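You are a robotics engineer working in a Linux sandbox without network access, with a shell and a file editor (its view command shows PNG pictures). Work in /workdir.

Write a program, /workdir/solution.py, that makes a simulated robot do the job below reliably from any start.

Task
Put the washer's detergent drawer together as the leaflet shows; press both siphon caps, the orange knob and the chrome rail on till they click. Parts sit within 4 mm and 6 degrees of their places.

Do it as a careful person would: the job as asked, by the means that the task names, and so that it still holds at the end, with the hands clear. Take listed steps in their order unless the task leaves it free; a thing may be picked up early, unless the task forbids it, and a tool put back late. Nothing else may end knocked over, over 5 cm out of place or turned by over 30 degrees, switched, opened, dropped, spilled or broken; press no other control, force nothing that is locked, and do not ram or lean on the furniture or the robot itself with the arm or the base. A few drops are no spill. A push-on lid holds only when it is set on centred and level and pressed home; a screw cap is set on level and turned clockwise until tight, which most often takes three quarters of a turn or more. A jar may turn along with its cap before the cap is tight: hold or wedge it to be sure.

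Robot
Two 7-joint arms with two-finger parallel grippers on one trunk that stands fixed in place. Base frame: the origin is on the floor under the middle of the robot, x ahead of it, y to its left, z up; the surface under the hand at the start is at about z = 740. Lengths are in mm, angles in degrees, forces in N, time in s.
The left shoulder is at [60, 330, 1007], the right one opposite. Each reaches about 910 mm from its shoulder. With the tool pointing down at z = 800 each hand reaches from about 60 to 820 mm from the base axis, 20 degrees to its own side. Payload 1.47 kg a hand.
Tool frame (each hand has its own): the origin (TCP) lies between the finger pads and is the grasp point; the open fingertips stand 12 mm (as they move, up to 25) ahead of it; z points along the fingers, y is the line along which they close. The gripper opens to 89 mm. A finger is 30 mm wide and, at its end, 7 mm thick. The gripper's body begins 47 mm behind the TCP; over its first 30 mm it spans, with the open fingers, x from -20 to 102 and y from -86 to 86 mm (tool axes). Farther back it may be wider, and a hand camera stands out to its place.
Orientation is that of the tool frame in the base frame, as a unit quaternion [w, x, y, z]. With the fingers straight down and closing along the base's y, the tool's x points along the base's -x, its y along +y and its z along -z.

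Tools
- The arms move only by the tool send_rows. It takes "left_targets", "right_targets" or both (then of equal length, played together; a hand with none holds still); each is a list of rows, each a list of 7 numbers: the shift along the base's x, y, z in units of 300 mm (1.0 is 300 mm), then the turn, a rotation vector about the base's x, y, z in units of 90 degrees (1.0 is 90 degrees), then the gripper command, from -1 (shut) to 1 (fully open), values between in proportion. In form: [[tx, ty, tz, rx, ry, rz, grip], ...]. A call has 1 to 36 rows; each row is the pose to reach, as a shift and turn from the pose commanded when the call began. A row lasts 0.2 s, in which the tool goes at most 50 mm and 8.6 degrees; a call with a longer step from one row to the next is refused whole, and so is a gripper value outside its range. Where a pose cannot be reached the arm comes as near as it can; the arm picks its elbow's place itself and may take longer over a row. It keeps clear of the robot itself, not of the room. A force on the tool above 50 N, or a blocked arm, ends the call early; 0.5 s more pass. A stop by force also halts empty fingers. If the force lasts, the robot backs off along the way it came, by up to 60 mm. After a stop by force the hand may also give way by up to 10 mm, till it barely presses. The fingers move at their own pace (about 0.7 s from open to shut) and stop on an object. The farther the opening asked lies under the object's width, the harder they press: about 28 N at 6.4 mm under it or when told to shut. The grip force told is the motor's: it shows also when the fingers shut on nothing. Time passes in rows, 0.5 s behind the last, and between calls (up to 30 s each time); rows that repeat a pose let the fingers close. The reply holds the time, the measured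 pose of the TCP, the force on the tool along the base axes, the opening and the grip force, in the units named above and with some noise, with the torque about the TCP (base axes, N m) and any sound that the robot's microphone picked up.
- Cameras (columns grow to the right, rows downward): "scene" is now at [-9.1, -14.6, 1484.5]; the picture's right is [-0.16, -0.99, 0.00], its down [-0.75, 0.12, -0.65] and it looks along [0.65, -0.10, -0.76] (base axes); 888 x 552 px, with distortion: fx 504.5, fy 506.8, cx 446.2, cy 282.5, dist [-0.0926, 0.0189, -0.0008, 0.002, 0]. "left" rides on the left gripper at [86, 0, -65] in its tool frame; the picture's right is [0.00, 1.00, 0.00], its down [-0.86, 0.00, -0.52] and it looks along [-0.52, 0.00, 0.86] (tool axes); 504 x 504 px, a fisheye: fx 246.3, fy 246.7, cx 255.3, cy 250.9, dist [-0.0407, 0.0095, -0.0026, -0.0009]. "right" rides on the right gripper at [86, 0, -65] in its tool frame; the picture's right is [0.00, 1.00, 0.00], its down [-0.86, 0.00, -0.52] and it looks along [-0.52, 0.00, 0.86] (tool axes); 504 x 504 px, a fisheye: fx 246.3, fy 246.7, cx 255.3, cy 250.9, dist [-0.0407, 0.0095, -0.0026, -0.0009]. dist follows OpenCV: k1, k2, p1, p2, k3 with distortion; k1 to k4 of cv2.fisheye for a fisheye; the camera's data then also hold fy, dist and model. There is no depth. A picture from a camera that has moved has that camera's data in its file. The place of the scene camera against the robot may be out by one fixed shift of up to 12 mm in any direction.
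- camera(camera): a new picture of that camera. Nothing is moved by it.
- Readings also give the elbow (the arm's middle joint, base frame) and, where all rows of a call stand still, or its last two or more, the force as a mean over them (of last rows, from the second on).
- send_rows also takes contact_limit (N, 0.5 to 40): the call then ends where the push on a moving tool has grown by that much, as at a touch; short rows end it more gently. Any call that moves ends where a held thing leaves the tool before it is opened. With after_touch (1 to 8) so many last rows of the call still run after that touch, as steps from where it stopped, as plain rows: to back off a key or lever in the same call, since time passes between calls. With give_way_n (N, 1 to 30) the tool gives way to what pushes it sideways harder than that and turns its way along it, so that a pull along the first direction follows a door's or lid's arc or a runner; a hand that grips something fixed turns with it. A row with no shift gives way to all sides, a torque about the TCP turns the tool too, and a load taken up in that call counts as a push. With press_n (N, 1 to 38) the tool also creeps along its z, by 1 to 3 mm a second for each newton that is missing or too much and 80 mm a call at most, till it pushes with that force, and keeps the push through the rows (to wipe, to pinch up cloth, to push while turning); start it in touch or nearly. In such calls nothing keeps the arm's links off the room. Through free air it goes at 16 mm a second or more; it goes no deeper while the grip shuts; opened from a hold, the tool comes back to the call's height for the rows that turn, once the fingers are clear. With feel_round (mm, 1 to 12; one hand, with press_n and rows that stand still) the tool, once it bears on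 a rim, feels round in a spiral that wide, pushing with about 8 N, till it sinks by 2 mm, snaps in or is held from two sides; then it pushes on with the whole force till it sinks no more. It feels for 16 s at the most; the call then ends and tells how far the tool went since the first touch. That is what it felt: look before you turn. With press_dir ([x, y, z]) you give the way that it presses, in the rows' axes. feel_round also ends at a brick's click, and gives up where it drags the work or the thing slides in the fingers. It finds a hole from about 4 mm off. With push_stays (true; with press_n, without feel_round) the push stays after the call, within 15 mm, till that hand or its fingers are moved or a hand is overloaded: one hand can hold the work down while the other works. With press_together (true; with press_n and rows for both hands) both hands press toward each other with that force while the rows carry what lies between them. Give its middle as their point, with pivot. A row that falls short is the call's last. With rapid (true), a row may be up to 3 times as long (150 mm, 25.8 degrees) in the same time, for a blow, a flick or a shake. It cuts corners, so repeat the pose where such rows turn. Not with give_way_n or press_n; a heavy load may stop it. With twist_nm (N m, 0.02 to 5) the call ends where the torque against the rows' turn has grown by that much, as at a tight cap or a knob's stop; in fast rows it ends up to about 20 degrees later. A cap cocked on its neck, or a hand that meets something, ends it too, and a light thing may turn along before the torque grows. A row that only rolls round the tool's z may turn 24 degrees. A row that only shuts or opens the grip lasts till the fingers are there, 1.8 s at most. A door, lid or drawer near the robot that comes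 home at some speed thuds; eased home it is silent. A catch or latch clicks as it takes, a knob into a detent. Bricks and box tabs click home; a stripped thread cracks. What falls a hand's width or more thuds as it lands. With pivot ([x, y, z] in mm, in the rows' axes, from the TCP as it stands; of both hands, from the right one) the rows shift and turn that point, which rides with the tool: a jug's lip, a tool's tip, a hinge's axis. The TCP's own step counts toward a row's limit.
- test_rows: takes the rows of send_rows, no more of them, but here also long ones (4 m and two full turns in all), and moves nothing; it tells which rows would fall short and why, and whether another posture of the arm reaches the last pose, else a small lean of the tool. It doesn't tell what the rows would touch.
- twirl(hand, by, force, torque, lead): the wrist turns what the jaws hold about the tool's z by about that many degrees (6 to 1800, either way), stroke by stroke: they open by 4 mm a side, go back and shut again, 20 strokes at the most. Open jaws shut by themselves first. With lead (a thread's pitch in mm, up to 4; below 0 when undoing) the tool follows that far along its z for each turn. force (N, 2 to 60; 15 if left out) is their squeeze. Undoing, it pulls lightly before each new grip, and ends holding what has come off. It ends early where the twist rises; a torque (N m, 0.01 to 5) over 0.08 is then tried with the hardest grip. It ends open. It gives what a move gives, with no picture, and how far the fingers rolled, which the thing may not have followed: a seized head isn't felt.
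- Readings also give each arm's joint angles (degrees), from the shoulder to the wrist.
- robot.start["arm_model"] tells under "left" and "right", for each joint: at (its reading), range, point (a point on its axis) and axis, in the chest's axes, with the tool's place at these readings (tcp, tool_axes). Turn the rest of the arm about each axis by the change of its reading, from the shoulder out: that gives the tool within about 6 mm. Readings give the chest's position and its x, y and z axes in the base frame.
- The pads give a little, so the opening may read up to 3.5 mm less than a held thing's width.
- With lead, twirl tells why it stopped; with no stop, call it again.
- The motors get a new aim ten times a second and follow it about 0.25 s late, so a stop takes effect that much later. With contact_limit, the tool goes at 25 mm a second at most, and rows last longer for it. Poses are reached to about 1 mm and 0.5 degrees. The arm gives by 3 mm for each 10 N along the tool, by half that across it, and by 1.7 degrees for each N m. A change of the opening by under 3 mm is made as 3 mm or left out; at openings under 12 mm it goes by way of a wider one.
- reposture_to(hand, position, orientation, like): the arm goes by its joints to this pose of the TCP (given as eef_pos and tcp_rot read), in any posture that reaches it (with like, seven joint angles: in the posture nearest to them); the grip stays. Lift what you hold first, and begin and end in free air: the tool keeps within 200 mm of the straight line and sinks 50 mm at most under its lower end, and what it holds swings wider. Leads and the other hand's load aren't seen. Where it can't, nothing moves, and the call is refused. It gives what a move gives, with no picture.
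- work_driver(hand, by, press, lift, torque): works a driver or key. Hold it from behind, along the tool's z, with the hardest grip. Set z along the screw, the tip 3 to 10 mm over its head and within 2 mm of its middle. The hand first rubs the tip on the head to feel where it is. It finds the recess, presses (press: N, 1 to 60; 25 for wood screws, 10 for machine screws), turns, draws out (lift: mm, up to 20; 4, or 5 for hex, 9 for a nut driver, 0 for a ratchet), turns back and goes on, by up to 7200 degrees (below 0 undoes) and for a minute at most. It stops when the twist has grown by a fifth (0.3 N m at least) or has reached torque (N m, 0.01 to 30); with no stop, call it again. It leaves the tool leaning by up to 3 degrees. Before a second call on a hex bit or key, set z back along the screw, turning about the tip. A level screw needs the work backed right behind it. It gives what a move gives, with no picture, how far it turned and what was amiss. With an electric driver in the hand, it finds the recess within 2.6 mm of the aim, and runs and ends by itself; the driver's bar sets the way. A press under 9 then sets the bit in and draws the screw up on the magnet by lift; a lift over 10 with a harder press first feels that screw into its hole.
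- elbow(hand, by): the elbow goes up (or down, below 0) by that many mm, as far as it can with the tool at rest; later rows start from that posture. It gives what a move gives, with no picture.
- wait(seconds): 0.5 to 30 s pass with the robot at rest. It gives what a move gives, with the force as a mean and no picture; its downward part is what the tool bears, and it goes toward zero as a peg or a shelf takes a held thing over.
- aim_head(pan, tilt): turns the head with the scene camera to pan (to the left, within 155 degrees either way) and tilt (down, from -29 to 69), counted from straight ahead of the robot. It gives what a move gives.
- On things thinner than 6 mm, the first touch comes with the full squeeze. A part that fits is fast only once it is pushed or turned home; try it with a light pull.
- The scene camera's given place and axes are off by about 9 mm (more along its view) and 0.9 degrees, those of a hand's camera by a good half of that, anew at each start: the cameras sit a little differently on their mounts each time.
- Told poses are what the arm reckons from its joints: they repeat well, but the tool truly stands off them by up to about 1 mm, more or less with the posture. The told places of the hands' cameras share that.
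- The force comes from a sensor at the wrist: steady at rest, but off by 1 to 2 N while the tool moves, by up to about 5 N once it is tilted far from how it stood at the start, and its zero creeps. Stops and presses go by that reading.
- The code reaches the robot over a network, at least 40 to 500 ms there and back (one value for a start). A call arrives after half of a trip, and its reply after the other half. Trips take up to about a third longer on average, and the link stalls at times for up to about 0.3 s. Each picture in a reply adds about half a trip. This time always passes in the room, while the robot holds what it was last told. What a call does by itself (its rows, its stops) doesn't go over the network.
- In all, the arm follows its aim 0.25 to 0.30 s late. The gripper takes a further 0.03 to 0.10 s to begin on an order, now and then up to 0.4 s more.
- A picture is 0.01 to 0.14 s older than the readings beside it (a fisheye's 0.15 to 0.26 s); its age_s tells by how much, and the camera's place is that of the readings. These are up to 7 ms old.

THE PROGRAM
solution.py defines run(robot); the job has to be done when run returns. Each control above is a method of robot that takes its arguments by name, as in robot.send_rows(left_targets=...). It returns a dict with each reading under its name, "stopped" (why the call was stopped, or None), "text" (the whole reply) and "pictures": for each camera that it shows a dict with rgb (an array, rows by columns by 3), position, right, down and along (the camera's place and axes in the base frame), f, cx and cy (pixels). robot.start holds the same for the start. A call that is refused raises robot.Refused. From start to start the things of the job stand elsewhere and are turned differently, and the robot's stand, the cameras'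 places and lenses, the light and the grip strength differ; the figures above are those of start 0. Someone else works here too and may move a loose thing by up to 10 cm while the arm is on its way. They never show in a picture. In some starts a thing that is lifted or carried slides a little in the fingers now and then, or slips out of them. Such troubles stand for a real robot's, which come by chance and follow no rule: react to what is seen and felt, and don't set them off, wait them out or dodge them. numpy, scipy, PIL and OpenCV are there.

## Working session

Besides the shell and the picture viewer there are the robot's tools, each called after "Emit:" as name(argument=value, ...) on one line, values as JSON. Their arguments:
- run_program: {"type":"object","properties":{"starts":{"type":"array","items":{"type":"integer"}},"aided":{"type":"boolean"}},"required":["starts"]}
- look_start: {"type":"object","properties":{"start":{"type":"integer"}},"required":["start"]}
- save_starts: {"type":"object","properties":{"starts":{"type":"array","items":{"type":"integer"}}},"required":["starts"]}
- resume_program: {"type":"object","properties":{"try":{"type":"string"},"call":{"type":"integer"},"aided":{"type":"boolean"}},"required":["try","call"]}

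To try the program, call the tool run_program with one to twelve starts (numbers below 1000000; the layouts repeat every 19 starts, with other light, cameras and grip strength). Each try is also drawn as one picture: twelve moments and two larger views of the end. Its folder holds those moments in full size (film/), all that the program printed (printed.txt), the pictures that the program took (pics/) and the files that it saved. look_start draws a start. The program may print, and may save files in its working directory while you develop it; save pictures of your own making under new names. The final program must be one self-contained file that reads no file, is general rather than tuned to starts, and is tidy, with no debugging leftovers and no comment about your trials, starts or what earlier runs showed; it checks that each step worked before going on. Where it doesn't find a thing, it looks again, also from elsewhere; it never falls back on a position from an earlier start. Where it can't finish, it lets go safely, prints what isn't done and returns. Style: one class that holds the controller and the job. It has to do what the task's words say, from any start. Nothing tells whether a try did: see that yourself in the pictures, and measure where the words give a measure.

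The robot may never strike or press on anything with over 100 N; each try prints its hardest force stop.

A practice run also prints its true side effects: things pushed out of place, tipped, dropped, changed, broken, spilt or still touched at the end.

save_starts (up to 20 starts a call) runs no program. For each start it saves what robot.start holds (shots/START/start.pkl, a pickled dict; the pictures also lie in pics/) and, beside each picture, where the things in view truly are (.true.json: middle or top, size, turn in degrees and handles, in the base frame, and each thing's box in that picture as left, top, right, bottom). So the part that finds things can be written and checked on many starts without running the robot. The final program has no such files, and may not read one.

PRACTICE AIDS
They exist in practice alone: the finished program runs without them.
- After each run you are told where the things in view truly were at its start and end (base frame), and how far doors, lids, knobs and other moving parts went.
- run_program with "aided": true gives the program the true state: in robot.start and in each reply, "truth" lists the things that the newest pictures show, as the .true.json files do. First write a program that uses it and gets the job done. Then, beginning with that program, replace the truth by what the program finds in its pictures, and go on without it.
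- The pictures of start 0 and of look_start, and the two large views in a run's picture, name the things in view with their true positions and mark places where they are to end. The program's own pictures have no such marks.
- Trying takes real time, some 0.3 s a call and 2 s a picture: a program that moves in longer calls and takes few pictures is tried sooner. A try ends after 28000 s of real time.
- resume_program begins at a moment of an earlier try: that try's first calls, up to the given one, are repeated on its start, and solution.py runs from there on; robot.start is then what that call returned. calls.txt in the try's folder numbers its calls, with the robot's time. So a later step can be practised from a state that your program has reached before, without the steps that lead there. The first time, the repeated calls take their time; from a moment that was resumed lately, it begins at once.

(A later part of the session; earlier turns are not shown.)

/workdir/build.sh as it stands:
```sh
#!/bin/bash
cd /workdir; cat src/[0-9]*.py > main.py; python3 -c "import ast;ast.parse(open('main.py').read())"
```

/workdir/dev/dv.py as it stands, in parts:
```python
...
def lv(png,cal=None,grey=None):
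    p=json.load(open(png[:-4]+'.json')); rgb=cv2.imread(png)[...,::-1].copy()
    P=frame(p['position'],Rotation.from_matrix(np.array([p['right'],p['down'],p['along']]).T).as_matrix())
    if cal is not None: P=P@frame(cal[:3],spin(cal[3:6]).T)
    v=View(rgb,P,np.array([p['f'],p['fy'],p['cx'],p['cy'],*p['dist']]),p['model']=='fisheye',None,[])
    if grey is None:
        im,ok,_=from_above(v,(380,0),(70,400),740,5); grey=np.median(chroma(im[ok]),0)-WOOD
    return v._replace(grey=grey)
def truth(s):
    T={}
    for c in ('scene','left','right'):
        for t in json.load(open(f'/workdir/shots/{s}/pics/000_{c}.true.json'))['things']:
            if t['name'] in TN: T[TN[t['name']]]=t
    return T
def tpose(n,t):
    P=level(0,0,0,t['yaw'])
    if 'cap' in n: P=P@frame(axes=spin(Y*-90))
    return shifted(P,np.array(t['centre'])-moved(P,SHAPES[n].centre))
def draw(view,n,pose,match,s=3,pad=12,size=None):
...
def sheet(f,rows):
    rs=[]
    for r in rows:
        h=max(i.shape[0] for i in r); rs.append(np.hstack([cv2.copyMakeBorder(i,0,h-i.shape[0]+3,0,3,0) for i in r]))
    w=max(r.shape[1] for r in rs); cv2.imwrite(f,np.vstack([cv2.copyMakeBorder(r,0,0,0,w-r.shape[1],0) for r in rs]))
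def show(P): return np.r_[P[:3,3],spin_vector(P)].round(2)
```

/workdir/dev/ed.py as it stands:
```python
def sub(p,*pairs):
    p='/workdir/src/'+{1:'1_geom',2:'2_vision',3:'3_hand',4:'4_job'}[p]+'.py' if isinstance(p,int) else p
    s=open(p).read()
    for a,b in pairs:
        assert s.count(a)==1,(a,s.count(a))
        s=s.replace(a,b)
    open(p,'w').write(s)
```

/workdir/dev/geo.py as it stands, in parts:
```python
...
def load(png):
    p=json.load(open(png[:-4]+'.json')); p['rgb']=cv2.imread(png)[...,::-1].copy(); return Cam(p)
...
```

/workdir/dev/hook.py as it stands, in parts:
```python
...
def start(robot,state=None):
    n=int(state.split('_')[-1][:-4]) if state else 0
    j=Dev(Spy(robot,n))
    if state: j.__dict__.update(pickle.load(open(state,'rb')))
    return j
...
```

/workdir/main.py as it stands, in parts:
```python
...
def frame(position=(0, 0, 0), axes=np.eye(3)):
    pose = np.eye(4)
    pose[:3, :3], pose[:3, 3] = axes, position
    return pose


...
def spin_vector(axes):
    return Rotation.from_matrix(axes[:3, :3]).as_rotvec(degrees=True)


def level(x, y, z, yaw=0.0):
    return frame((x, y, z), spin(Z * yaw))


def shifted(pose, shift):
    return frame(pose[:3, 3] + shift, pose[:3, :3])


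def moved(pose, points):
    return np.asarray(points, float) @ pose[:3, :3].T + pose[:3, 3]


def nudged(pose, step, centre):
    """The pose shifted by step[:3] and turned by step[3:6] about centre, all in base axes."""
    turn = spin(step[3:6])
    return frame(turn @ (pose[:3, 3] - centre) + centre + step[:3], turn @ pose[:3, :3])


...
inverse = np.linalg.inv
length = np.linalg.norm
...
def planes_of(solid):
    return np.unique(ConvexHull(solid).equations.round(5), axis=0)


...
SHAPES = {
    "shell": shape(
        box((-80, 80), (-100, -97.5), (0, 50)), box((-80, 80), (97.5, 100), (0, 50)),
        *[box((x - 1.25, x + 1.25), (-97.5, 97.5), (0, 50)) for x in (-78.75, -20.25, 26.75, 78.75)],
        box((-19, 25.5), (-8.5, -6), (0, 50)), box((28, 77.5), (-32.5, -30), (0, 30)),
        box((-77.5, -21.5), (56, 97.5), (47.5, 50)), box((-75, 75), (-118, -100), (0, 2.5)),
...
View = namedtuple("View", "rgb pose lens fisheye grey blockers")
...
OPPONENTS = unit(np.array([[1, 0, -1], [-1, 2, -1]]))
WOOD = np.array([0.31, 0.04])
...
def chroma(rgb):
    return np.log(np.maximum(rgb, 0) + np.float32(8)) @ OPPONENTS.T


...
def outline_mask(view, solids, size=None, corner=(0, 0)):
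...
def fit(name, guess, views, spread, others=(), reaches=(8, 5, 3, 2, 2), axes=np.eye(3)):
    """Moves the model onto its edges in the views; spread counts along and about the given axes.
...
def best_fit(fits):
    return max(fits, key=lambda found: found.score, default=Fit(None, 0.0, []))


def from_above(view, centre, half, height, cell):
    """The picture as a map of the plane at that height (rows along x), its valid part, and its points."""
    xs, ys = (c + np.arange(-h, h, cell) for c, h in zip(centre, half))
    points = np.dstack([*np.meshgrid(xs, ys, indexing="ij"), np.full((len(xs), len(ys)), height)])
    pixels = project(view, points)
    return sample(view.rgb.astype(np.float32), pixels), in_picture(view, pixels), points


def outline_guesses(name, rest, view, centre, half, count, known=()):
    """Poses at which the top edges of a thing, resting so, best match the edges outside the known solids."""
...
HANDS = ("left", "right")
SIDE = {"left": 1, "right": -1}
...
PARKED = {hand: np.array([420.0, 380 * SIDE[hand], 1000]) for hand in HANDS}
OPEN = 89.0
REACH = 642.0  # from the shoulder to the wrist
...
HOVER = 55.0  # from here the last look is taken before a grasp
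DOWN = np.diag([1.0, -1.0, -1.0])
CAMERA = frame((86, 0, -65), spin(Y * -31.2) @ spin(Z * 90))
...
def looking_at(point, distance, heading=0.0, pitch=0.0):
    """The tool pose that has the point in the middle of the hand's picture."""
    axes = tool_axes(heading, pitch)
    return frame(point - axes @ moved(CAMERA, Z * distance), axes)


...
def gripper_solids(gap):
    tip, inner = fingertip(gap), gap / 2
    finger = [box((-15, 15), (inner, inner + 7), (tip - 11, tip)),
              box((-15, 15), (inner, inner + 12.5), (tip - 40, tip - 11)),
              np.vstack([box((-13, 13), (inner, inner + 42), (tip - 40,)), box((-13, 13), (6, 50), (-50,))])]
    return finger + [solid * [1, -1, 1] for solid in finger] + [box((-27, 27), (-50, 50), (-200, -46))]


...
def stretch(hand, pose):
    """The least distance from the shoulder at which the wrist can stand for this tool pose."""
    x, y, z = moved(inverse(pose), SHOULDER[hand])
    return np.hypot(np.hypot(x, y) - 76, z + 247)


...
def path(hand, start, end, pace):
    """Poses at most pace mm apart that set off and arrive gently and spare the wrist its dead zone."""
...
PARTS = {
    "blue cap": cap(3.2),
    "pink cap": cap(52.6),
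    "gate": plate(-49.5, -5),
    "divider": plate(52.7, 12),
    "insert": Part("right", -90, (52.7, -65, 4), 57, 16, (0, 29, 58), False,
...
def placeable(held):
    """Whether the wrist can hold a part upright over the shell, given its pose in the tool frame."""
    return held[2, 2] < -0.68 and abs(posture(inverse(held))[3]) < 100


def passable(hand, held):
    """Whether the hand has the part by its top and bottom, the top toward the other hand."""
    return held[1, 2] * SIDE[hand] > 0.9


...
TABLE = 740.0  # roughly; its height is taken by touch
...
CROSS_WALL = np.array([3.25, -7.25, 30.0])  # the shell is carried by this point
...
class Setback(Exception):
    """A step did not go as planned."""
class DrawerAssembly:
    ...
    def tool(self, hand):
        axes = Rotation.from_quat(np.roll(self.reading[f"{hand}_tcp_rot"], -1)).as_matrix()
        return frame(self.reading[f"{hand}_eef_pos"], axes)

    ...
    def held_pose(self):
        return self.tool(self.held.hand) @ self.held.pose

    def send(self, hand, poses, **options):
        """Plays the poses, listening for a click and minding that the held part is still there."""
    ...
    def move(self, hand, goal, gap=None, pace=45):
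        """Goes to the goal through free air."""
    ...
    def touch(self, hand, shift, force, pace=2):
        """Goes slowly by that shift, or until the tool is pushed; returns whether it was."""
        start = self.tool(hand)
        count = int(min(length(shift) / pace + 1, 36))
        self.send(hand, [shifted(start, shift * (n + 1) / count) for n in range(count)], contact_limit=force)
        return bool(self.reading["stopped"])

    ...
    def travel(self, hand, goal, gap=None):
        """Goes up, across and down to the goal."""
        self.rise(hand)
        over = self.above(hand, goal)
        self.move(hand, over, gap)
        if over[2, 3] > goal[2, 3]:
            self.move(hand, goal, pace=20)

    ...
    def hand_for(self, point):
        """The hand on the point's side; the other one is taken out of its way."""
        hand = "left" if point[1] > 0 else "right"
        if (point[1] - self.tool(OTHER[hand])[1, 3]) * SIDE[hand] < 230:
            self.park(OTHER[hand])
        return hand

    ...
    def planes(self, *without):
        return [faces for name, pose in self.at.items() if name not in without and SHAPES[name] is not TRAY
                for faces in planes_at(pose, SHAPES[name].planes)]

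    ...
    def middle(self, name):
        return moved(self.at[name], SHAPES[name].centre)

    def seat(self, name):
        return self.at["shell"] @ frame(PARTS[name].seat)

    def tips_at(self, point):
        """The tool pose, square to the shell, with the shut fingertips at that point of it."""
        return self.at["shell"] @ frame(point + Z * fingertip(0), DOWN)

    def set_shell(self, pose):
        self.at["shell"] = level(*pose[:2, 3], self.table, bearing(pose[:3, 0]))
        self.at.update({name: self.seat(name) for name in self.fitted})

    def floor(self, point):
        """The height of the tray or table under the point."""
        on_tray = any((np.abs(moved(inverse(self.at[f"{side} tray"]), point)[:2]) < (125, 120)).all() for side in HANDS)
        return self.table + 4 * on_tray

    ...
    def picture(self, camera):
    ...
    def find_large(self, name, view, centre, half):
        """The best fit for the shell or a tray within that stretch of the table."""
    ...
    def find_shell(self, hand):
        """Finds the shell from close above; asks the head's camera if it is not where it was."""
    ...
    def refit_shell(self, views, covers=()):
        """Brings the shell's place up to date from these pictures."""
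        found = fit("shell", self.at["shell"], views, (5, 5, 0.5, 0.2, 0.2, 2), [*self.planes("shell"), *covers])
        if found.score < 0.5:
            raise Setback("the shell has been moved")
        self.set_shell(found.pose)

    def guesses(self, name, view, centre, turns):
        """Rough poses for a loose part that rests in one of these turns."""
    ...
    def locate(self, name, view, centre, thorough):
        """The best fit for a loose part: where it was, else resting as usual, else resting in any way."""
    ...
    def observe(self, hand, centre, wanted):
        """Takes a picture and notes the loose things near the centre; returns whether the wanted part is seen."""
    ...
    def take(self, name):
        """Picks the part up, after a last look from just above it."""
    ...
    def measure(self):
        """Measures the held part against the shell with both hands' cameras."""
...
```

```bash
cd /workdir && python3 - <<'E'
import sys; sys.path.insert(0,'dev')
from ed import sub
sub(3,('''def equivalents(name, pose):''','''def both_ways(name, pose):
    """The pose and, for the panel, its half turn, which only the clips and the ridge tell apart from it."""
    return [pose] + [nudged(pose, np.r_[0, 0, 0, Z * 180], moved(pose, Z * 34.25))] * (name == "panel")


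def equivalents(name, pose):'''))
sub(4,('''        found = [pose for rest in rests for pose in outline_guesses(
            name, shifted(rest, Z * self.floor(centre)), view, centre[:2], (130, 130), 3, known)]
        if name == "panel":
            found += [nudged(pose, np.r_[0, 0, 0, Z * 180], moved(pose, SHAPES[name].centre)) for pose in found]
        return found
''','''        return [pose for rest in rests for pose in outline_guesses(
            name, shifted(rest, Z * self.floor(centre)), view, centre[:2], (130, 130), 3, known)]
'''),
('''        rests, others = PARTS[name].rests, self.planes(name)
        found = fit(name, self.at[name], [view], spread, others) if name in self.at else best_fit([])
        for turns in (rests[:1], rests[1:]) if thorough else (rests[:1],):
            if found.score < (0.85 if name in self.fallen else 0.7):
                found = best_fit([found, *(fit(name, guess, [view], spread, others)
                                           for guess in self.guesses(name, view, centre, turns))])
        return found
''','''        rests, others = PARTS[name].rests, self.planes(name)

        def fits(guesses):
            return [fit(name, pose, [view], spread, others) for guess in guesses for pose in both_ways(name, guess)]

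        found = best_fit(fits([self.at[name]] if name in self.at else []))
        for turns in (rests[:1], rests[1:]) if thorough else (rests[:1],):
            if found.score < (0.85 if name in self.fallen else 0.7):
                found = best_fit([found, *fits(self.guesses(name, view, centre, turns))])
        return found
'''))
E
./build.sh
cat >> dev/dv.py <<'E'
def job(run,n):
    j=DrawerAssembly.__new__(DrawerAssembly); j.__dict__.update(pickle.load(open(f'/workdir/runs/{run}/state_{n}.pkl','rb'))); j.dir=f'/workdir/runs/{run}'
    for a,b in (('fallen',set()),('missed',[]),('held',None),('fitted',[])):
        if not hasattr(j,a): setattr(j,a,b)
    return j
def jview(j,pic,hand,gap=89,grey=None):
    v=lv(f'{j.dir}/pics/{pic:03d}_{hand}.png',grey=j.grey[hand] if grey is None else np.array(grey)); P=v.pose@inverse(CAMERA)
    return v._replace(pose=v.pose@j.mount[hand],blockers=[planes_of(moved(P,s)) for s in gripper_solids(gap)])
E
cat > /tmp/t5.py <<'E'
import sys; sys.path.insert(0,'/workdir/dev')
from dv import *
import time
out=[]
for run,n,pics in (('013_start1',368,((419,89),(421,89),(423,31),(435,89),(437,31),(449,31))),('013_start6',304,((349,89),(351,89),(354,31),(368,31),(380,31))),('013_start5',190,((229,89),(231,89),(233,89))),('013_start12',189,((228,89),(230,89),(233,89)))):
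    j=job(run,n); t=truth(int(run.split('start')[1]))['panel']; T=tpose('panel',t)
    for pic,gap in pics:
        v=jview(j,pic,'right',gap); j.at.pop('panel',None); t0=time.time()
        f=j.locate('panel',v,np.array(t['centre']),True)
        r=[fit('panel',p,[v],(8,8,.3,.2,.2,10),j.planes('panel')) for p in both_ways('panel',T)]
        print(run,pic,round(f.score,2),show(inverse(T)@f.pose),'from truth',[round(x.score,2) for x in r],round(time.time()-t0,1))
        out.append(draw(v,'panel',r[0].pose,r[0].matches[0],size=370))
sheet('/tmp/m.png',[out[i:i+4] for i in range(0,len(out),4)])
E
python3 /tmp/t5.py
```

```text
013_start1 419 0.65 [-0.36  0.84  0.43 -0.04  0.01 -0.38] from truth [np.float64(0.64), np.float64(0.39)] 3.8
013_start1 421 0.82 [-0.04  0.53  0.33  0.08 -0.01 -0.34] from truth [np.float64(0.81), np.float64(0.73)] 1.3
013_start1 423 0.77 [ 0.09  0.58  0.53  0.11 -0.04 -0.32] from truth [np.float64(0.76), np.float64(0.5)] 1.5
013_start1 435 0.8 [ 0.28  0.65  0.39  0.06  0.01 -0.42] from truth [np.float64(0.8), np.float64(0.74)] 1.3
013_start1 437 0.67 [ 0.15  0.32  0.53  0.07 -0.01 -0.32] from truth [np.float64(0.63), np.float64(0.41)] 3.9
013_start1 449 0.8 [ 0.17  0.45  0.55  0.13 -0.07 -0.31] from truth [np.float64(0.78), np.float64(0.62)] 1.3
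013_start6 349 0.69 [ 0.49  1.06  0.11 -0.02  0.01  0.09] from truth [np.float64(0.7), np.float64(0.37)] 3.9
013_start6 351 0.78 [0.6  0.39 0.05 0.15 0.01 0.29] from truth [np.float64(0.78), np.float64(0.7)] 1.3
013_start6 354 0.69 [ 0.7   0.82  0.24  0.08 -0.03  0.19] from truth [np.float64(0.69), np.float64(0.44)] 3.9
013_start6 368 0.64 [0.38 0.85 0.2  0.15 0.03 0.11] from truth [np.float64(0.65), np.float64(0.36)] 3.9
013_start6 380 0.78 [ 0.19  0.8   0.17  0.05 -0.01  0.2 ] from truth [np.float64(0.79), np.float64(0.59)] 1.3
013_start5 229 0.84 [-0.52  1.28 -0.17  0.18  0.03  0.3 ] from truth [np.float64(0.84), np.float64(0.57)] 1.2
013_start5 231 0.89 [-0.51  0.96  0.05 -0.06  0.05  0.23] from truth [np.float64(0.89), np.float64(0.69)] 1.2
013_start5 233 0.91 [-0.67  1.68 -0.23  0.2   0.02  0.28] from truth [np.float64(0.91), np.float64(0.67)] 1.2
013_start12 228 0.8 [-0.32 -0.11  0.91  0.   -0.06 -0.03] from truth [np.float64(0.8), np.float64(0.58)] 1.2
013_start12 230 0.78 [-0.44 -0.41  1.06  0.21  0.01 -0.  ] from truth [np.float64(0.74), np.float64(0.52)] 1.2
013_start12 233 0.87 [-0.36  0.59  0.78  0.23 -0.   -0.04] from truth [np.float64(0.89), np.float64(0.63)] 1.3
```

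View /tmp/m.png

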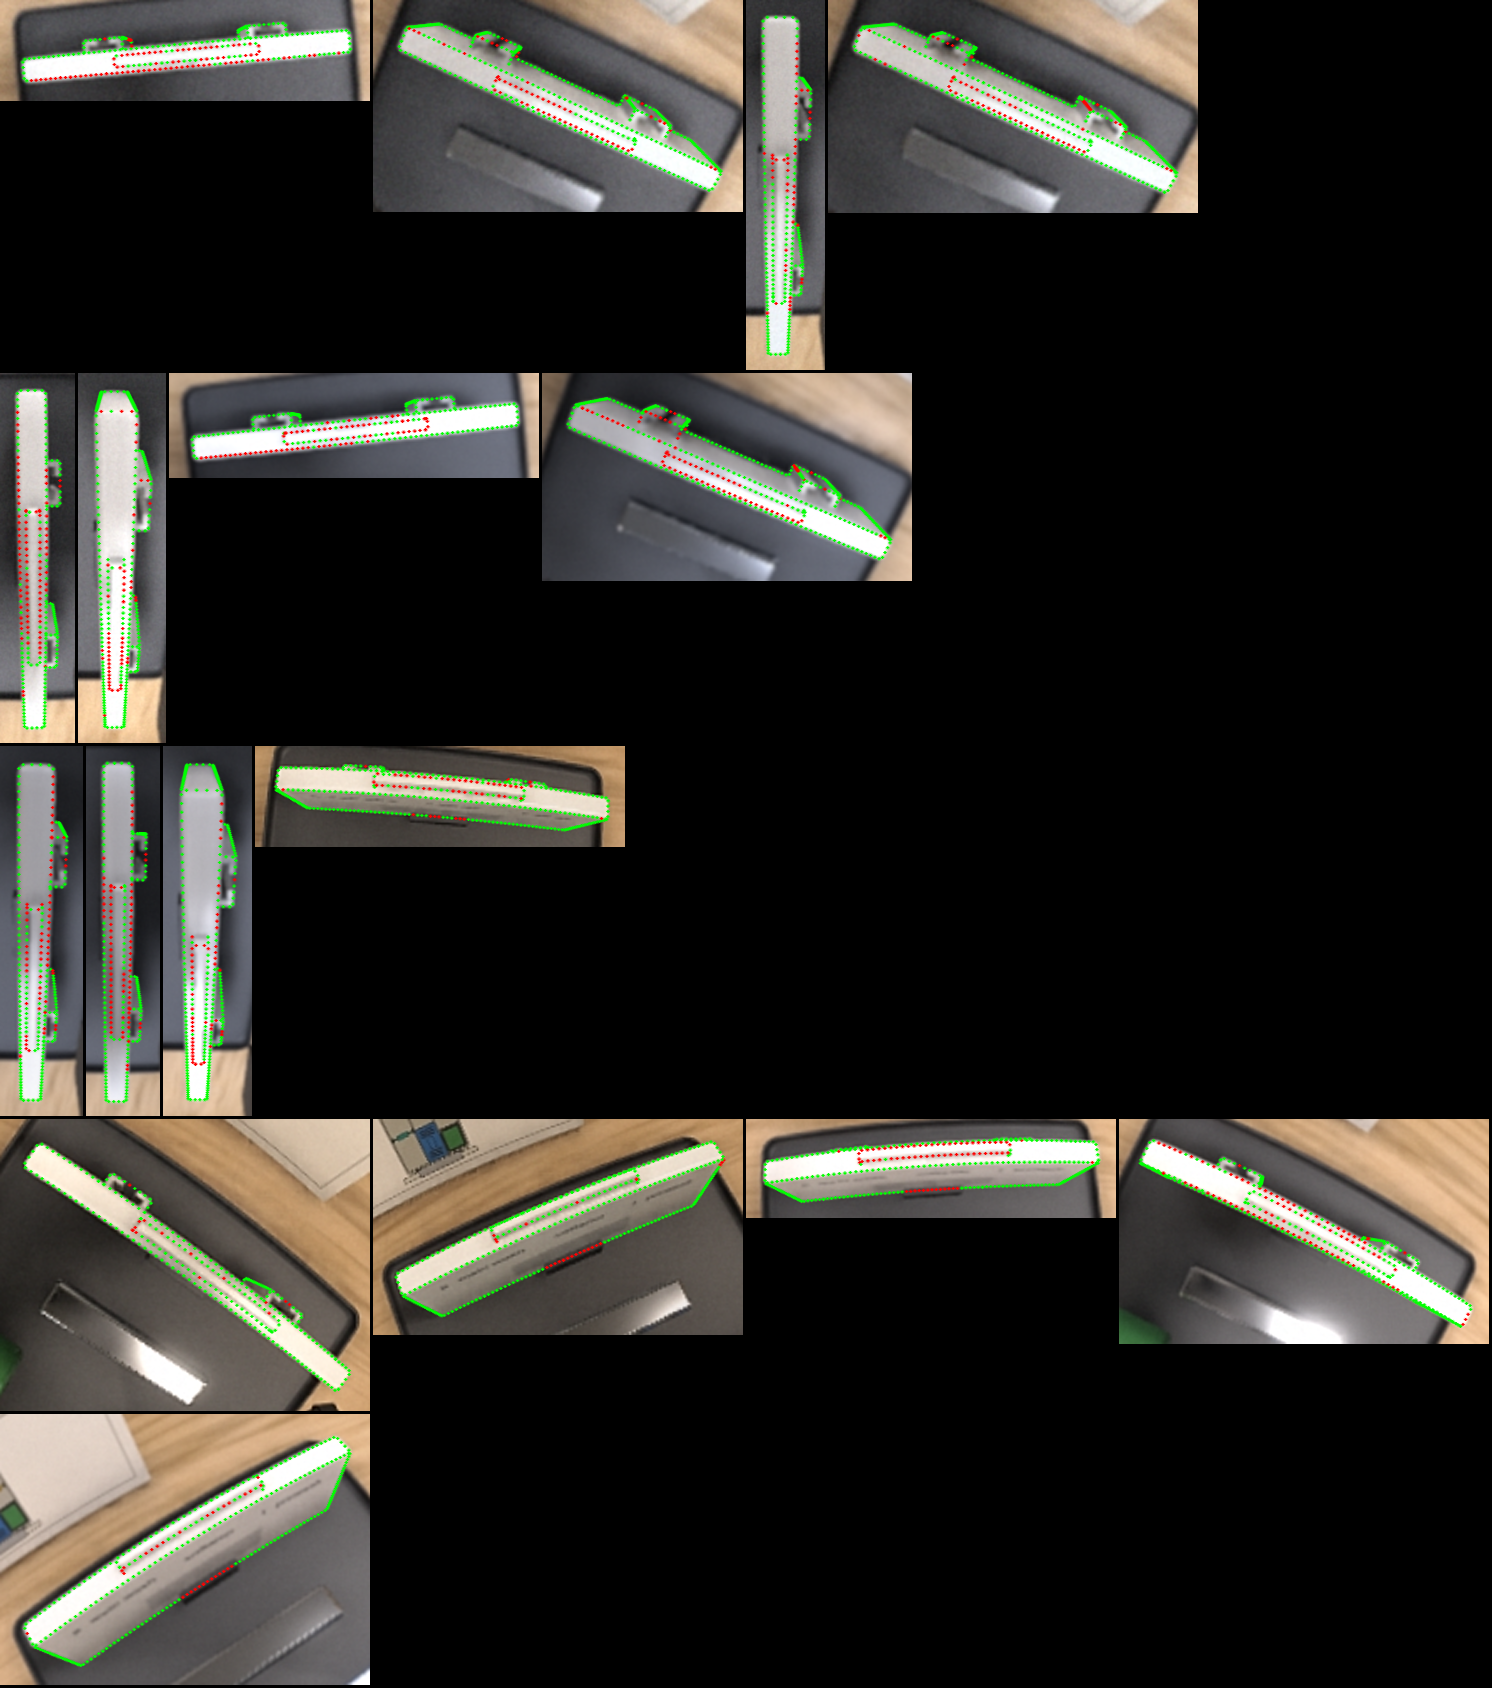

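```bash
cd /workdir && python3 - <<'E'
import sys; sys.path.insert(0,'dev')
from ed import sub
sub(2,('"rgb pose lens fisheye grey blockers"','"rgb pose lens fisheye white blockers"'),
('''counted from grey.''','''counted from the shell's white.'''),
('''WOOD = np.array([0.31, 0.04])
COLOURS = {"blue cap": (-0.63, 0.05), "pink cap": (0.24, -0.36), "gate": (-0.64, 0.39), "divider": (0.94, 0.38),
           "insert": (-0.02, 0.45), "cover": (-0.69, 0.07), "knob": (0.90, 0.12)}''',
'''WOOD = np.array([0.27, 0.03])
COLOURS = {"blue cap": (-0.67, 0.04), "pink cap": (0.20, -0.37), "gate": (-0.68, 0.38), "divider": (0.90, 0.37),
           "insert": (-0.06, 0.44), "cover": (-0.73, 0.06), "knob": (0.86, 0.11)}'''),
('def likeness(rgb, grey, colour):','def likeness(rgb, white, colour):'),
('tint = chroma(rgb) - grey','tint = chroma(rgb) - chroma(white)'),
('np.exp((view.grey + COLOURS[name]) @ OPPONENTS)','np.exp((chroma(view.white) + COLOURS[name]) @ OPPONENTS)'),
('likeness(profile, view.grey,','likeness(profile, view.white,'),
('0.7), view.grey, COLOURS','0.7), view.white, COLOURS'),
('''def side_of(directions):''','''def pixels_of(name, pose, view):
    return view.rgb[outline_mask(view, [moved(pose, solid) for solid in SHAPES[name].solids]) > 0]


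def white_share(pixels, white):
    pale = (length(chroma(pixels) - chroma(white), axis=1) < 0.13) & (pixels.mean(1) > 0.65 * white.mean())
    return pale.sum() / (len(pixels) + 1)


def side_of(directions):'''))
sub(3,('''def inward(hand, pose):''','''def overlooking(hand, point, distance, heading=0.0):
    """The steepest view of the point for which the arm is neither stretched nor folded."""
    poses = [looking_at(point, distance, heading, pitch) for pitch in (31, 20, 40, 10, 0, 50)]
    return min(poses, key=lambda pose: max(abs(stretch(hand, pose) - 460), 160))


def inward(hand, pose):'''),
('''            limit = REACH if pitch < 30 else 450
            if max(stretch(hand, tool), stretch(hand, tool @ frame(Z * -HOVER))) > limit:
                continue
            held = inverse(tool) @ squared
            effort = cost + 0.5 * abs(pitch) + 5 * min(abs(roll), 10) + 0.05 * turn
            effort += 0.05 * length(spin_vector(tool @ inverse(now)))
            options = [(effort + (250 if name == "panel" and passable(hand, held) else 300), False)]
''','''            near, far = sorted(stretch(hand, tool @ frame(Z * -back)) for back in (0, HOVER))
            if far > REACH or pitch > 30 and (far > 450 or turn > 100):
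                continue
            held = inverse(tool) @ squared
            effort = cost + 0.5 * abs(pitch) + 5 * min(abs(roll), 10) + 0.05 * turn + 0.5 * max(200 - near, 0)
            effort += 0.05 * length(spin_vector(tool @ inverse(now)))
            options = [(effort + (250 if name == "panel" and passable(hand, held) else 300), False)] * (pitch < 30)
'''))
sub(4,('''        self.grey = {}
''','''        self.white = dict.fromkeys(("scene", *HANDS))  # the shell's colour in each camera
'''),
('''        self.mount = dict.fromkeys(("scene", *HANDS), np.eye(4))
''','''        self.mount = dict.fromkeys(("scene", *HANDS), np.eye(4))  # how each camera is off its told place
'''),
('''        tool = self.tool(hand)
        if length(tool[:3, 3] - PARKED[hand]) > 150 or tool[2, 3] < self.table + 200:
            self.send(hand, path(hand, tool, frame(PARKED[hand], tool[:3, :3]), 45))
        self.reading = self.robot.reposture_to(hand=hand, position=PARKED[hand].tolist(), orientation=[0, 1, 0, 0],
                                               like=[0, 0, 0, 115, 0, 65, 0])
''','''        for _ in range(3):
            wrist = self.reading[f"{hand}_joint angles"][6]
            unwound = self.tool(hand) @ level(0, 0, 0, SIDE[hand] * np.clip(wrist, -80, 80))
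            with suppress(self.robot.Refused):
                self.send(hand, path(hand, self.tool(hand), unwound, 45))
                self.send(hand, path(hand, self.tool(hand), frame(PARKED[hand], DOWN), 45))
            with suppress(self.robot.Refused):
                self.reading = self.robot.reposture_to(hand=hand, position=PARKED[hand].tolist(),
                                                       orientation=[0, 1, 0, 0], like=[0, 0, 0, 115, 0, 65, 0])
                return
'''),
('''        view = View(np.ascontiguousarray(shot["rgb"]), frame(shot["position"], axes) @ self.mount[camera], lens,
                    camera != "scene", None, blockers)
        if camera not in self.grey:
            image, valid, _ = from_above(view, (380, 0), (70, 450), TABLE, 5)
            self.grey[camera] = np.median(chroma(image[valid]), axis=0) - WOOD
        return view._replace(grey=self.grey[camera])
''','''        return View(np.ascontiguousarray(shot["rgb"]), frame(shot["position"], axes) @ self.mount[camera], lens,
                    camera != "scene", self.white[camera], blockers)
'''),
('''        """Finds the shell from close above; asks the head's camera if it is not where it was."""
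        for _ in range(2):
            self.travel(hand, looking_at(moved(self.at["shell"], Z * 50), 230, 0, 31), gap=OPEN)
            found = self.find_large("shell", self.picture(hand), self.at["shell"][:3, 3], (125, 125))
            if found.score > 0.6:
                return self.set_shell(found.pose)
''','''        """Finds the shell from close above, and returns the picture; asks the head's camera if it is gone."""
        for _ in range(2):
            self.travel(hand, overlooking(hand, moved(self.at["shell"], Z * 50), 230), gap=OPEN)
            view = self.picture(hand)
            found = self.find_large("shell", view, self.at["shell"][:3, 3], (125, 125))
            if found.score > 0.6:
                self.set_shell(found.pose)
                return view
'''),
('''        bare = valid & (length(chroma(image) - view.grey - WOOD, axis=-1) < 0.17)''',
'''        white = np.median(pixels_of("shell", self.at["shell"], view), axis=0)
        bare = valid & (length(chroma(image) - chroma(white) - WOOD, axis=-1) < 0.17)'''),
('''            self.find_shell(hand)
            shell = self.at["shell"]
''','''            view = self.find_shell(hand)
            shell = self.at["shell"]
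'''),
('''            self.refit_shell([self.picture(hand)])
            self.move(hand, self.tips_at(CROSS_WALL + Z * 36), pace=20)''','''            self.align(hand, [view, self.picture(hand)])
            self.move(hand, self.tips_at(CROSS_WALL + Z * 36), pace=20)'''),
('''        """Finds how the hand's camera sits on its mount from views of the shell from several sides."""
''','''        """Takes views of the shell from all round, to learn the hand's camera by them."""
'''),
('''            views.append(self.picture(hand))
        singles =''','''            views.append(self.picture(hand))
        self.align(hand, views)
        self.white[hand] = np.median(np.vstack([pixels_of("shell", self.at["shell"], view) for view in views]), axis=0)

    def align(self, hand, views):
        """Finds the shell's place and the camera's seat on its mount together, from views from different sides."""
        singles ='''),
('''        def fits(guesses):
            return [fit(name, pose, [view], spread, others) for guess in guesses for pose in both_ways(name, guess)]
''','''        def fits(guesses):
            found = (fit(name, pose, [view], spread, others) for guess in guesses for pose in both_ways(name, guess))
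            return [one for one in found
                    if name != "panel" or white_share(pixels_of(name, one.pose, view), view.white) > 0.5]
'''),
('''        """Takes a picture and notes the loose things near the centre; returns whether the wanted part is seen."""''',
'''        """Takes a picture and notes the loose things near the centre; returns how well the wanted part is seen."""'''),
('''        seen = False
''','''        seen = 0.0
'''),
('''                    seen |= name == wanted
''','''                    seen = found.score if name == wanted else seen
'''),
('''    def search(self, name):
        """Looks for the part where it should be, from three sides, and then all over the table."""
''','''    def look_for(self, name, centre, heading):
        hand = self.hand_for(centre)
        self.travel(hand, overlooking(hand, centre, 270, heading), gap=OPEN)
        return self.observe(hand, centre, name)

    def search(self, name):
        """Looks for the part where it should be, from three sides, and then all over the table.

        A doubtful find counts only if it is seen in the same place from another side.
        """
'''),
('''        for centre, heading, pitch in [(likely, 0, 31), (likely, 30, 20), (likely, -30, 40),
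                                       *((spot, 0, 31) for spot in sweep)]:
            hand = self.hand_for(centre)
            self.travel(hand, looking_at(centre, 270, heading, pitch), gap=OPEN)
            if self.observe(hand, centre, name):
                return
''','''        for centre, heading in [(likely, 0), (likely, 35), (likely, -35), *((spot, 0) for spot in sweep)]:
            seen = self.look_for(name, centre, heading)
            if seen > 0.72:
                return
            if seen:
                place = self.middle(name)
                if self.look_for(name, place + (-40, 0, 0), 0 if heading else 35) and length(self.middle(name) - place) < 6:
                    return
'''),
('''(-90 if name == "panel" else 120)''','''(-90 if name == "panel" else 100)'''),
('''        for _ in range(6):
            if not self.held:
                self.search(name)
                self.take(name)
''','''        if not self.held:
            self.search(name)
        for _ in range(6):
            if not self.held:
                self.take(name)
'''),
('''        tool, found = self.tool(hand), best_fit([])
        for slide, swing in product((0, 9), (0, 12, -12)):
            if found.score < 0.65:
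                guess = tool @ nudged(held, np.r_[Z * slide, Y * swing], Z * 15)
                found = best_fit([found, fit(name, guess, views, (4, 1, 4, 1, 6, 1), self.planes(), axes=tool[:3, :3])])
''','''        tool, found = self.tool(hand), best_fit([])
        for slide, swing in product((0, 9), (0, 12, -12)):
            if found.score < 0.7:
                for guess in both_ways(name, tool @ nudged(held, np.r_[Z * slide, Y * swing], Z * 15)):
                    other = fit(name, guess, views, (4, 1, 4, 1, 3, 1), self.planes(), axes=tool[:3, :3])
                    found = other if other.score > found.score + 0.05 else found
'''),
('''            self.touch(hand, Z * (part.seat[2] + (early or -6) - part.entry), 12)
            if (self.held_pose() - self.seat(name))[2, 3] < early + 6.5:
''','''            self.touch(hand, Z * (part.seat[2] + (early or -7) - part.entry), 12)
            proud = (self.held_pose() - self.seat(name))[2, 3]
            if proud < -5:
                raise Setback(f"there is nothing under the {name} to take it")
            if proud < early + 6.5:
'''),
('''            self.measure()
            goal, tool''','''            self.measure()
            if not placeable(self.held.pose):
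                raise Setback(f"the {self.held.name} sits the wrong way round in the fingers")
            goal, tool'''),
)
E
sed -i 's/grey=None/white=None/g' dev/dv.py; python3 - <<'E'
import sys; sys.path.insert(0,'/workdir/dev')
from ed import sub
sub('/workdir/dev/dv.py',('''    if grey is None:
        im,ok,_=from_above(v,(380,0),(70,400),740,5); grey=np.median(chroma(im[ok]),0)-WOOD
    return v._replace(grey=grey)''','''    return v._replace(white=white)'''),
('''grey=j.grey[hand] if grey is None else np.array(grey))''','''white=j.white[hand])'''),
('''    return j
''','''    if not hasattr(j,'white'):
        j.white={}
        for hand in HANDS:
            px=[]
            for f in sorted(glob.glob(f'{j.dir}/pics/0[3-7]*_{hand}.png')):
                v=lv(f); v=v._replace(pose=v.pose@j.mount[hand])
                if 200<length(v.pose[:3,3]-moved(j.at['shell'],(0,0,50)))<260: px.append(pixels_of('shell',j.at['shell'],v))
            j.white[hand]=np.median(np.vstack(px),axis=0)
    return j
'''))
E
cd /workdir; ./build.sh; python3 - <<'E'
import pickle
s=pickle.load(open('/workdir/shots/0/start.pkl','rb')); print([k for k in s]); 
for h in ('left','right'): print(s['arm_model'][h]['axis'][6], s['arm_model'][h]['tool_axes'], s[h+'_joint angles'] if h+'_joint angles' in s else None)
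E
cat > /tmp/t6.py <<'E'
import sys; sys.path.insert(0,'/workdir/dev')
from dv import *
for run,n,pics in (('013_start1',368,((419,89),(421,89),(423,31),(435,89),(437,31),(449,31))),('013_start6',304,((349,89),(351,89),(354,31),(368,31),(380,31))),('013_start5',190,((229,89),(231,89),(233,89))),('013_start12',189,((228,89),(230,89),(233,89)))):
    j=job(run,n); tr=truth(int(run.split('start')[1])); T=tpose('panel',tr['panel']); print(j.white)
    for pic,gap in pics:
        v=jview(j,pic,'right',gap); 
        print(run,pic,round(white_share(pixels_of('panel',T,v),v.white),2),round(white_share(pixels_of('panel',shifted(T,(-110,0,0)),v),v.white),2),end=' ')
        if n<200:
            for m in ('insert','cover','rail'):
                f=j.locate(m,v,np.array(tr[m]['centre']),True); print(m,round(f.score,2),None if f.pose is None else (moved(f.pose,SHAPES[m].centre)-tr[m]['centre']).round(1),end=' ')
        print()
E
python3 /tmp/t6.py
```

```text
['stopped', 'text', 'time', 'left_eef_pos', 'left_tcp_rot', 'left_force', 'left_moment', 'left_finger_gap', 'left_gripper_force', 'left_joint angles', 'left_elbow', 'right_eef_pos', 'right_tcp_rot', 'right_force', 'right_moment', 'right_finger_gap', 'right_gripper_force', 'right_joint angles', 'right_elbow', 'chest position', 'chest axes', 'head pan, tilt', 'pictures', 'arm_model']
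[-0.001, 0.0004, 1.0] [[-1.0, -0.0004, -0.001], [-0.0004, 1.0, -0.0004], [0.001, -0.0004, -1.0]] [89.3, -29.7, -65.6, 120.6, -27.9, 74.5, -145.1]
[0.0016, -0.0007, -1.0] [[-1.0, 0.0008, -0.0016], [0.0008, 1.0, -0.0007], [0.0016, -0.0007, -1.0]] [-71.5, 29.6, 99.7, 113.4, -30.5, 74.3, -141.3]
{'left': array([156., 150., 144.]), 'right': array([165., 161., 158.])}
013_start1 419 0.96 0.47 
013_start1 421 0.96 0.24 
013_start1 423 0.95 0.31 
013_start1 435 0.96 0.16 
013_start1 437 0.96 0.24 
013_start1 449 0.98 0.84 
{'left': array([122., 123., 127.]), 'right': array([147., 146., 149.])}
013_start6 349 0.96 0.8 
013_start6 351 0.95 0.5 
013_start6 354 0.94 0.51 
013_start6 368 0.94 0.12 
013_start6 380 0.96 0.67 
{'left': array([156., 139., 119.]), 'right': array([136., 124., 107.])}
013_start5 229 0.92 0.0 insert 0.76 [0.3 0.7 0.3] cover 0.86 [ 0.9 -0.   0.6] rail 0.83 [ 0.3  0.6 -0.1] 
013_start5 231 0.89 0.06 insert 0.81 [0.1 0.6 0.2] cover 0.99 [ 0.4 -0.2  0.5] rail 0.58 [-1.1  0.2 -0.1] 
013_start5 233 0.91 0.08 insert 0.9 [0.3 1.  0.2] cover 0.8 [1.1 0.1 0.7] rail 0.75 [ 2.3  0.1 -0.1] 
{'left': array([163., 146., 135.]), 'right': array([158., 148., 141.])}
013_start12 228 0.95 0.11 insert 0.79 [-0.8  0.5  1.3] cover 0.81 [-0.6  0.6  1.6] rail 0.79 [0.1 0.7 0.8] 
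013_start12 230 0.95 0.12 insert 0.77 [-0.7  0.1  1.1] cover 0.99 [-0.9  0.   1.6] rail 0.72 [59.5 63.2  0.9] 
013_start12 233 0.93 0.4 insert 0.91 [-0.6  0.7  1.1] cover 0.0 None rail 0.54 [-51.3 -76.5   0.9] 
```

```bash
cd /workdir && grep -n "def reset_arm" -A 16 src/4_job.py && grep -n "def locate" -A 62 src/4_job.py && grep -n grey src/*.py dev/hook.py dev/dv.py; ./build.sh && wc -l main.py
```

```text
109:    def reset_arm(self, hand):
110-        """Takes the arm to its waiting place, in a posture with every joint far from its ends."""
111-        for _ in range(3):
112-            wrist = self.reading[f"{hand}_joint angles"][6]
113-            unwound = self.tool(hand) @ level(0, 0, 0, SIDE[hand] * np.clip(wrist, -80, 80))
114-            with suppress(self.robot.Refused):
115-                self.send(hand, path(hand, self.tool(hand), unwound, 45))
116-                self.send(hand, path(hand, self.tool(hand), frame(PARKED[hand], DOWN), 45))
117-            with suppress(self.robot.Refused):
118-                self.reading = self.robot.reposture_to(hand=hand, position=PARKED[hand].tolist(),
119-                                                       orientation=[0, 1, 0, 0], like=[0, 0, 0, 115, 0, 65, 0])
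120-                return
121-
122-    def hand_for(self, point):
123-        """The hand on the point's side; the other one is taken out of its way."""
124-        hand = "left" if point[1] > 0 else "right"
125-        if (point[1] - self.tool(OTHER[hand])[1, 3]) * SIDE[hand] < 230:
236:    def locate(self, name, view, centre, thorough):
237-        """The best fit for a loose part: where it was, else resting as usual, else resting in any way."""
238-        if name in self.fallen:
239-            spread = (8, 8, 3, 5, 5, 10)
240-        else:
241-            spread = (8, 8, 0.7, 3, 3, 10) if SHAPES[name] is CAP else (8, 8, 0.3, 0.2, 0.2, 10)
242-        rests, others = PARTS[name].rests, self.planes(name)
243-
244-        def fits(guesses):
245-            found = (fit(name, pose, [view], spread, others) for guess in guesses for pose in both_ways(name, guess))
246-            return [one for one in found
247-                    if name != "panel" or white_share(pixels_of(name, one.pose, view), view.white) > 0.5]
248-
249-        found = best_fit(fits([self.at[name]] if name in self.at else []))
250-        for turns in (rests[:1], rests[1:]) if thorough else (rests[:1],):
251-            if found.score < (0.85 if name in self.fallen else 0.7):
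252-                found = best_fit([found, *fits(self.guesses(name, view, centre, turns))])
253-        return found
254-
255-    def observe(self, hand, centre, wanted):
256-        """Takes a picture and notes the loose things near the centre; returns how well the wanted part is seen."""
257-        view = self.picture(hand)
258-        tray = f"{hand} tray"
259-        found = best_fit(fit(tray, self.at[tray] @ level(0, 0, 0, turn), [view], (15, 15, 0.3, 0.2, 0.2, 5),
260-                             reaches=(25, 12, 6, 3, 2)) for turn in (0, 90))
261-        if found.score > 0.5:
262-            self.at[tray] = found.pose
263-        seen = 0.0
264-        for name, part in PARTS.items():
265-            near = length((self.middle(name) - centre)[:2]) < 200 if name in self.at else part.tray == hand
266-            if name == wanted or near and name not in (*self.fitted, "rail"):
267-                found = self.locate(name, view, centre, name == wanted)
268-                if found.score > 0.55:
269-                    self.at[name] = found.pose
270-                    seen = found.score if name == wanted else seen
271-        return seen
272-
273-    def look_for(self, name, centre, heading):
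274-        hand = self.hand_for(centre)
275-        self.travel(hand, overlooking(hand, centre, 270, heading), gap=OPEN)
276-        return self.observe(hand, centre, name)
277-
278-    def search(self, name):
279-        """Looks for the part where it should be, from three sides, and then all over the table.
280-
281-        A doubtful find counts only if it is seen in the same place from another side.
282-        """
283-        likely = self.middle(name) if name in self.at else self.at[f"{PARTS[name].tray} tray"][:3, 3]
284-        sweep = sorted((self.bench + (x, y, 0) for x, y in product((-20, 150, 320), range(-540, 400, 180))),
285-                       key=lambda spot: length(spot - likely))
286-        for centre, heading in [(likely, 0), (likely, 35), (likely, -35), *((spot, 0) for spot in sweep)]:
287-            seen = self.look_for(name, centre, heading)
288-            if seen > 0.72:
289-                return
290-            if seen:
291-                place = self.middle(name)
292-                if self.look_for(name, place + (-40, 0, 0), 0 if heading else 35) and length(self.middle(name) - place) < 6:
293-                    return
294-        raise Setback(f"the {name} is not to be seen")
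295-
296-    def find_in_hand(self, views):
297-        """Measures how the held part sits in the fingers, where it may have slid or swung."""
298-        hand, name, held, _ = self.held
1308 main.py
```

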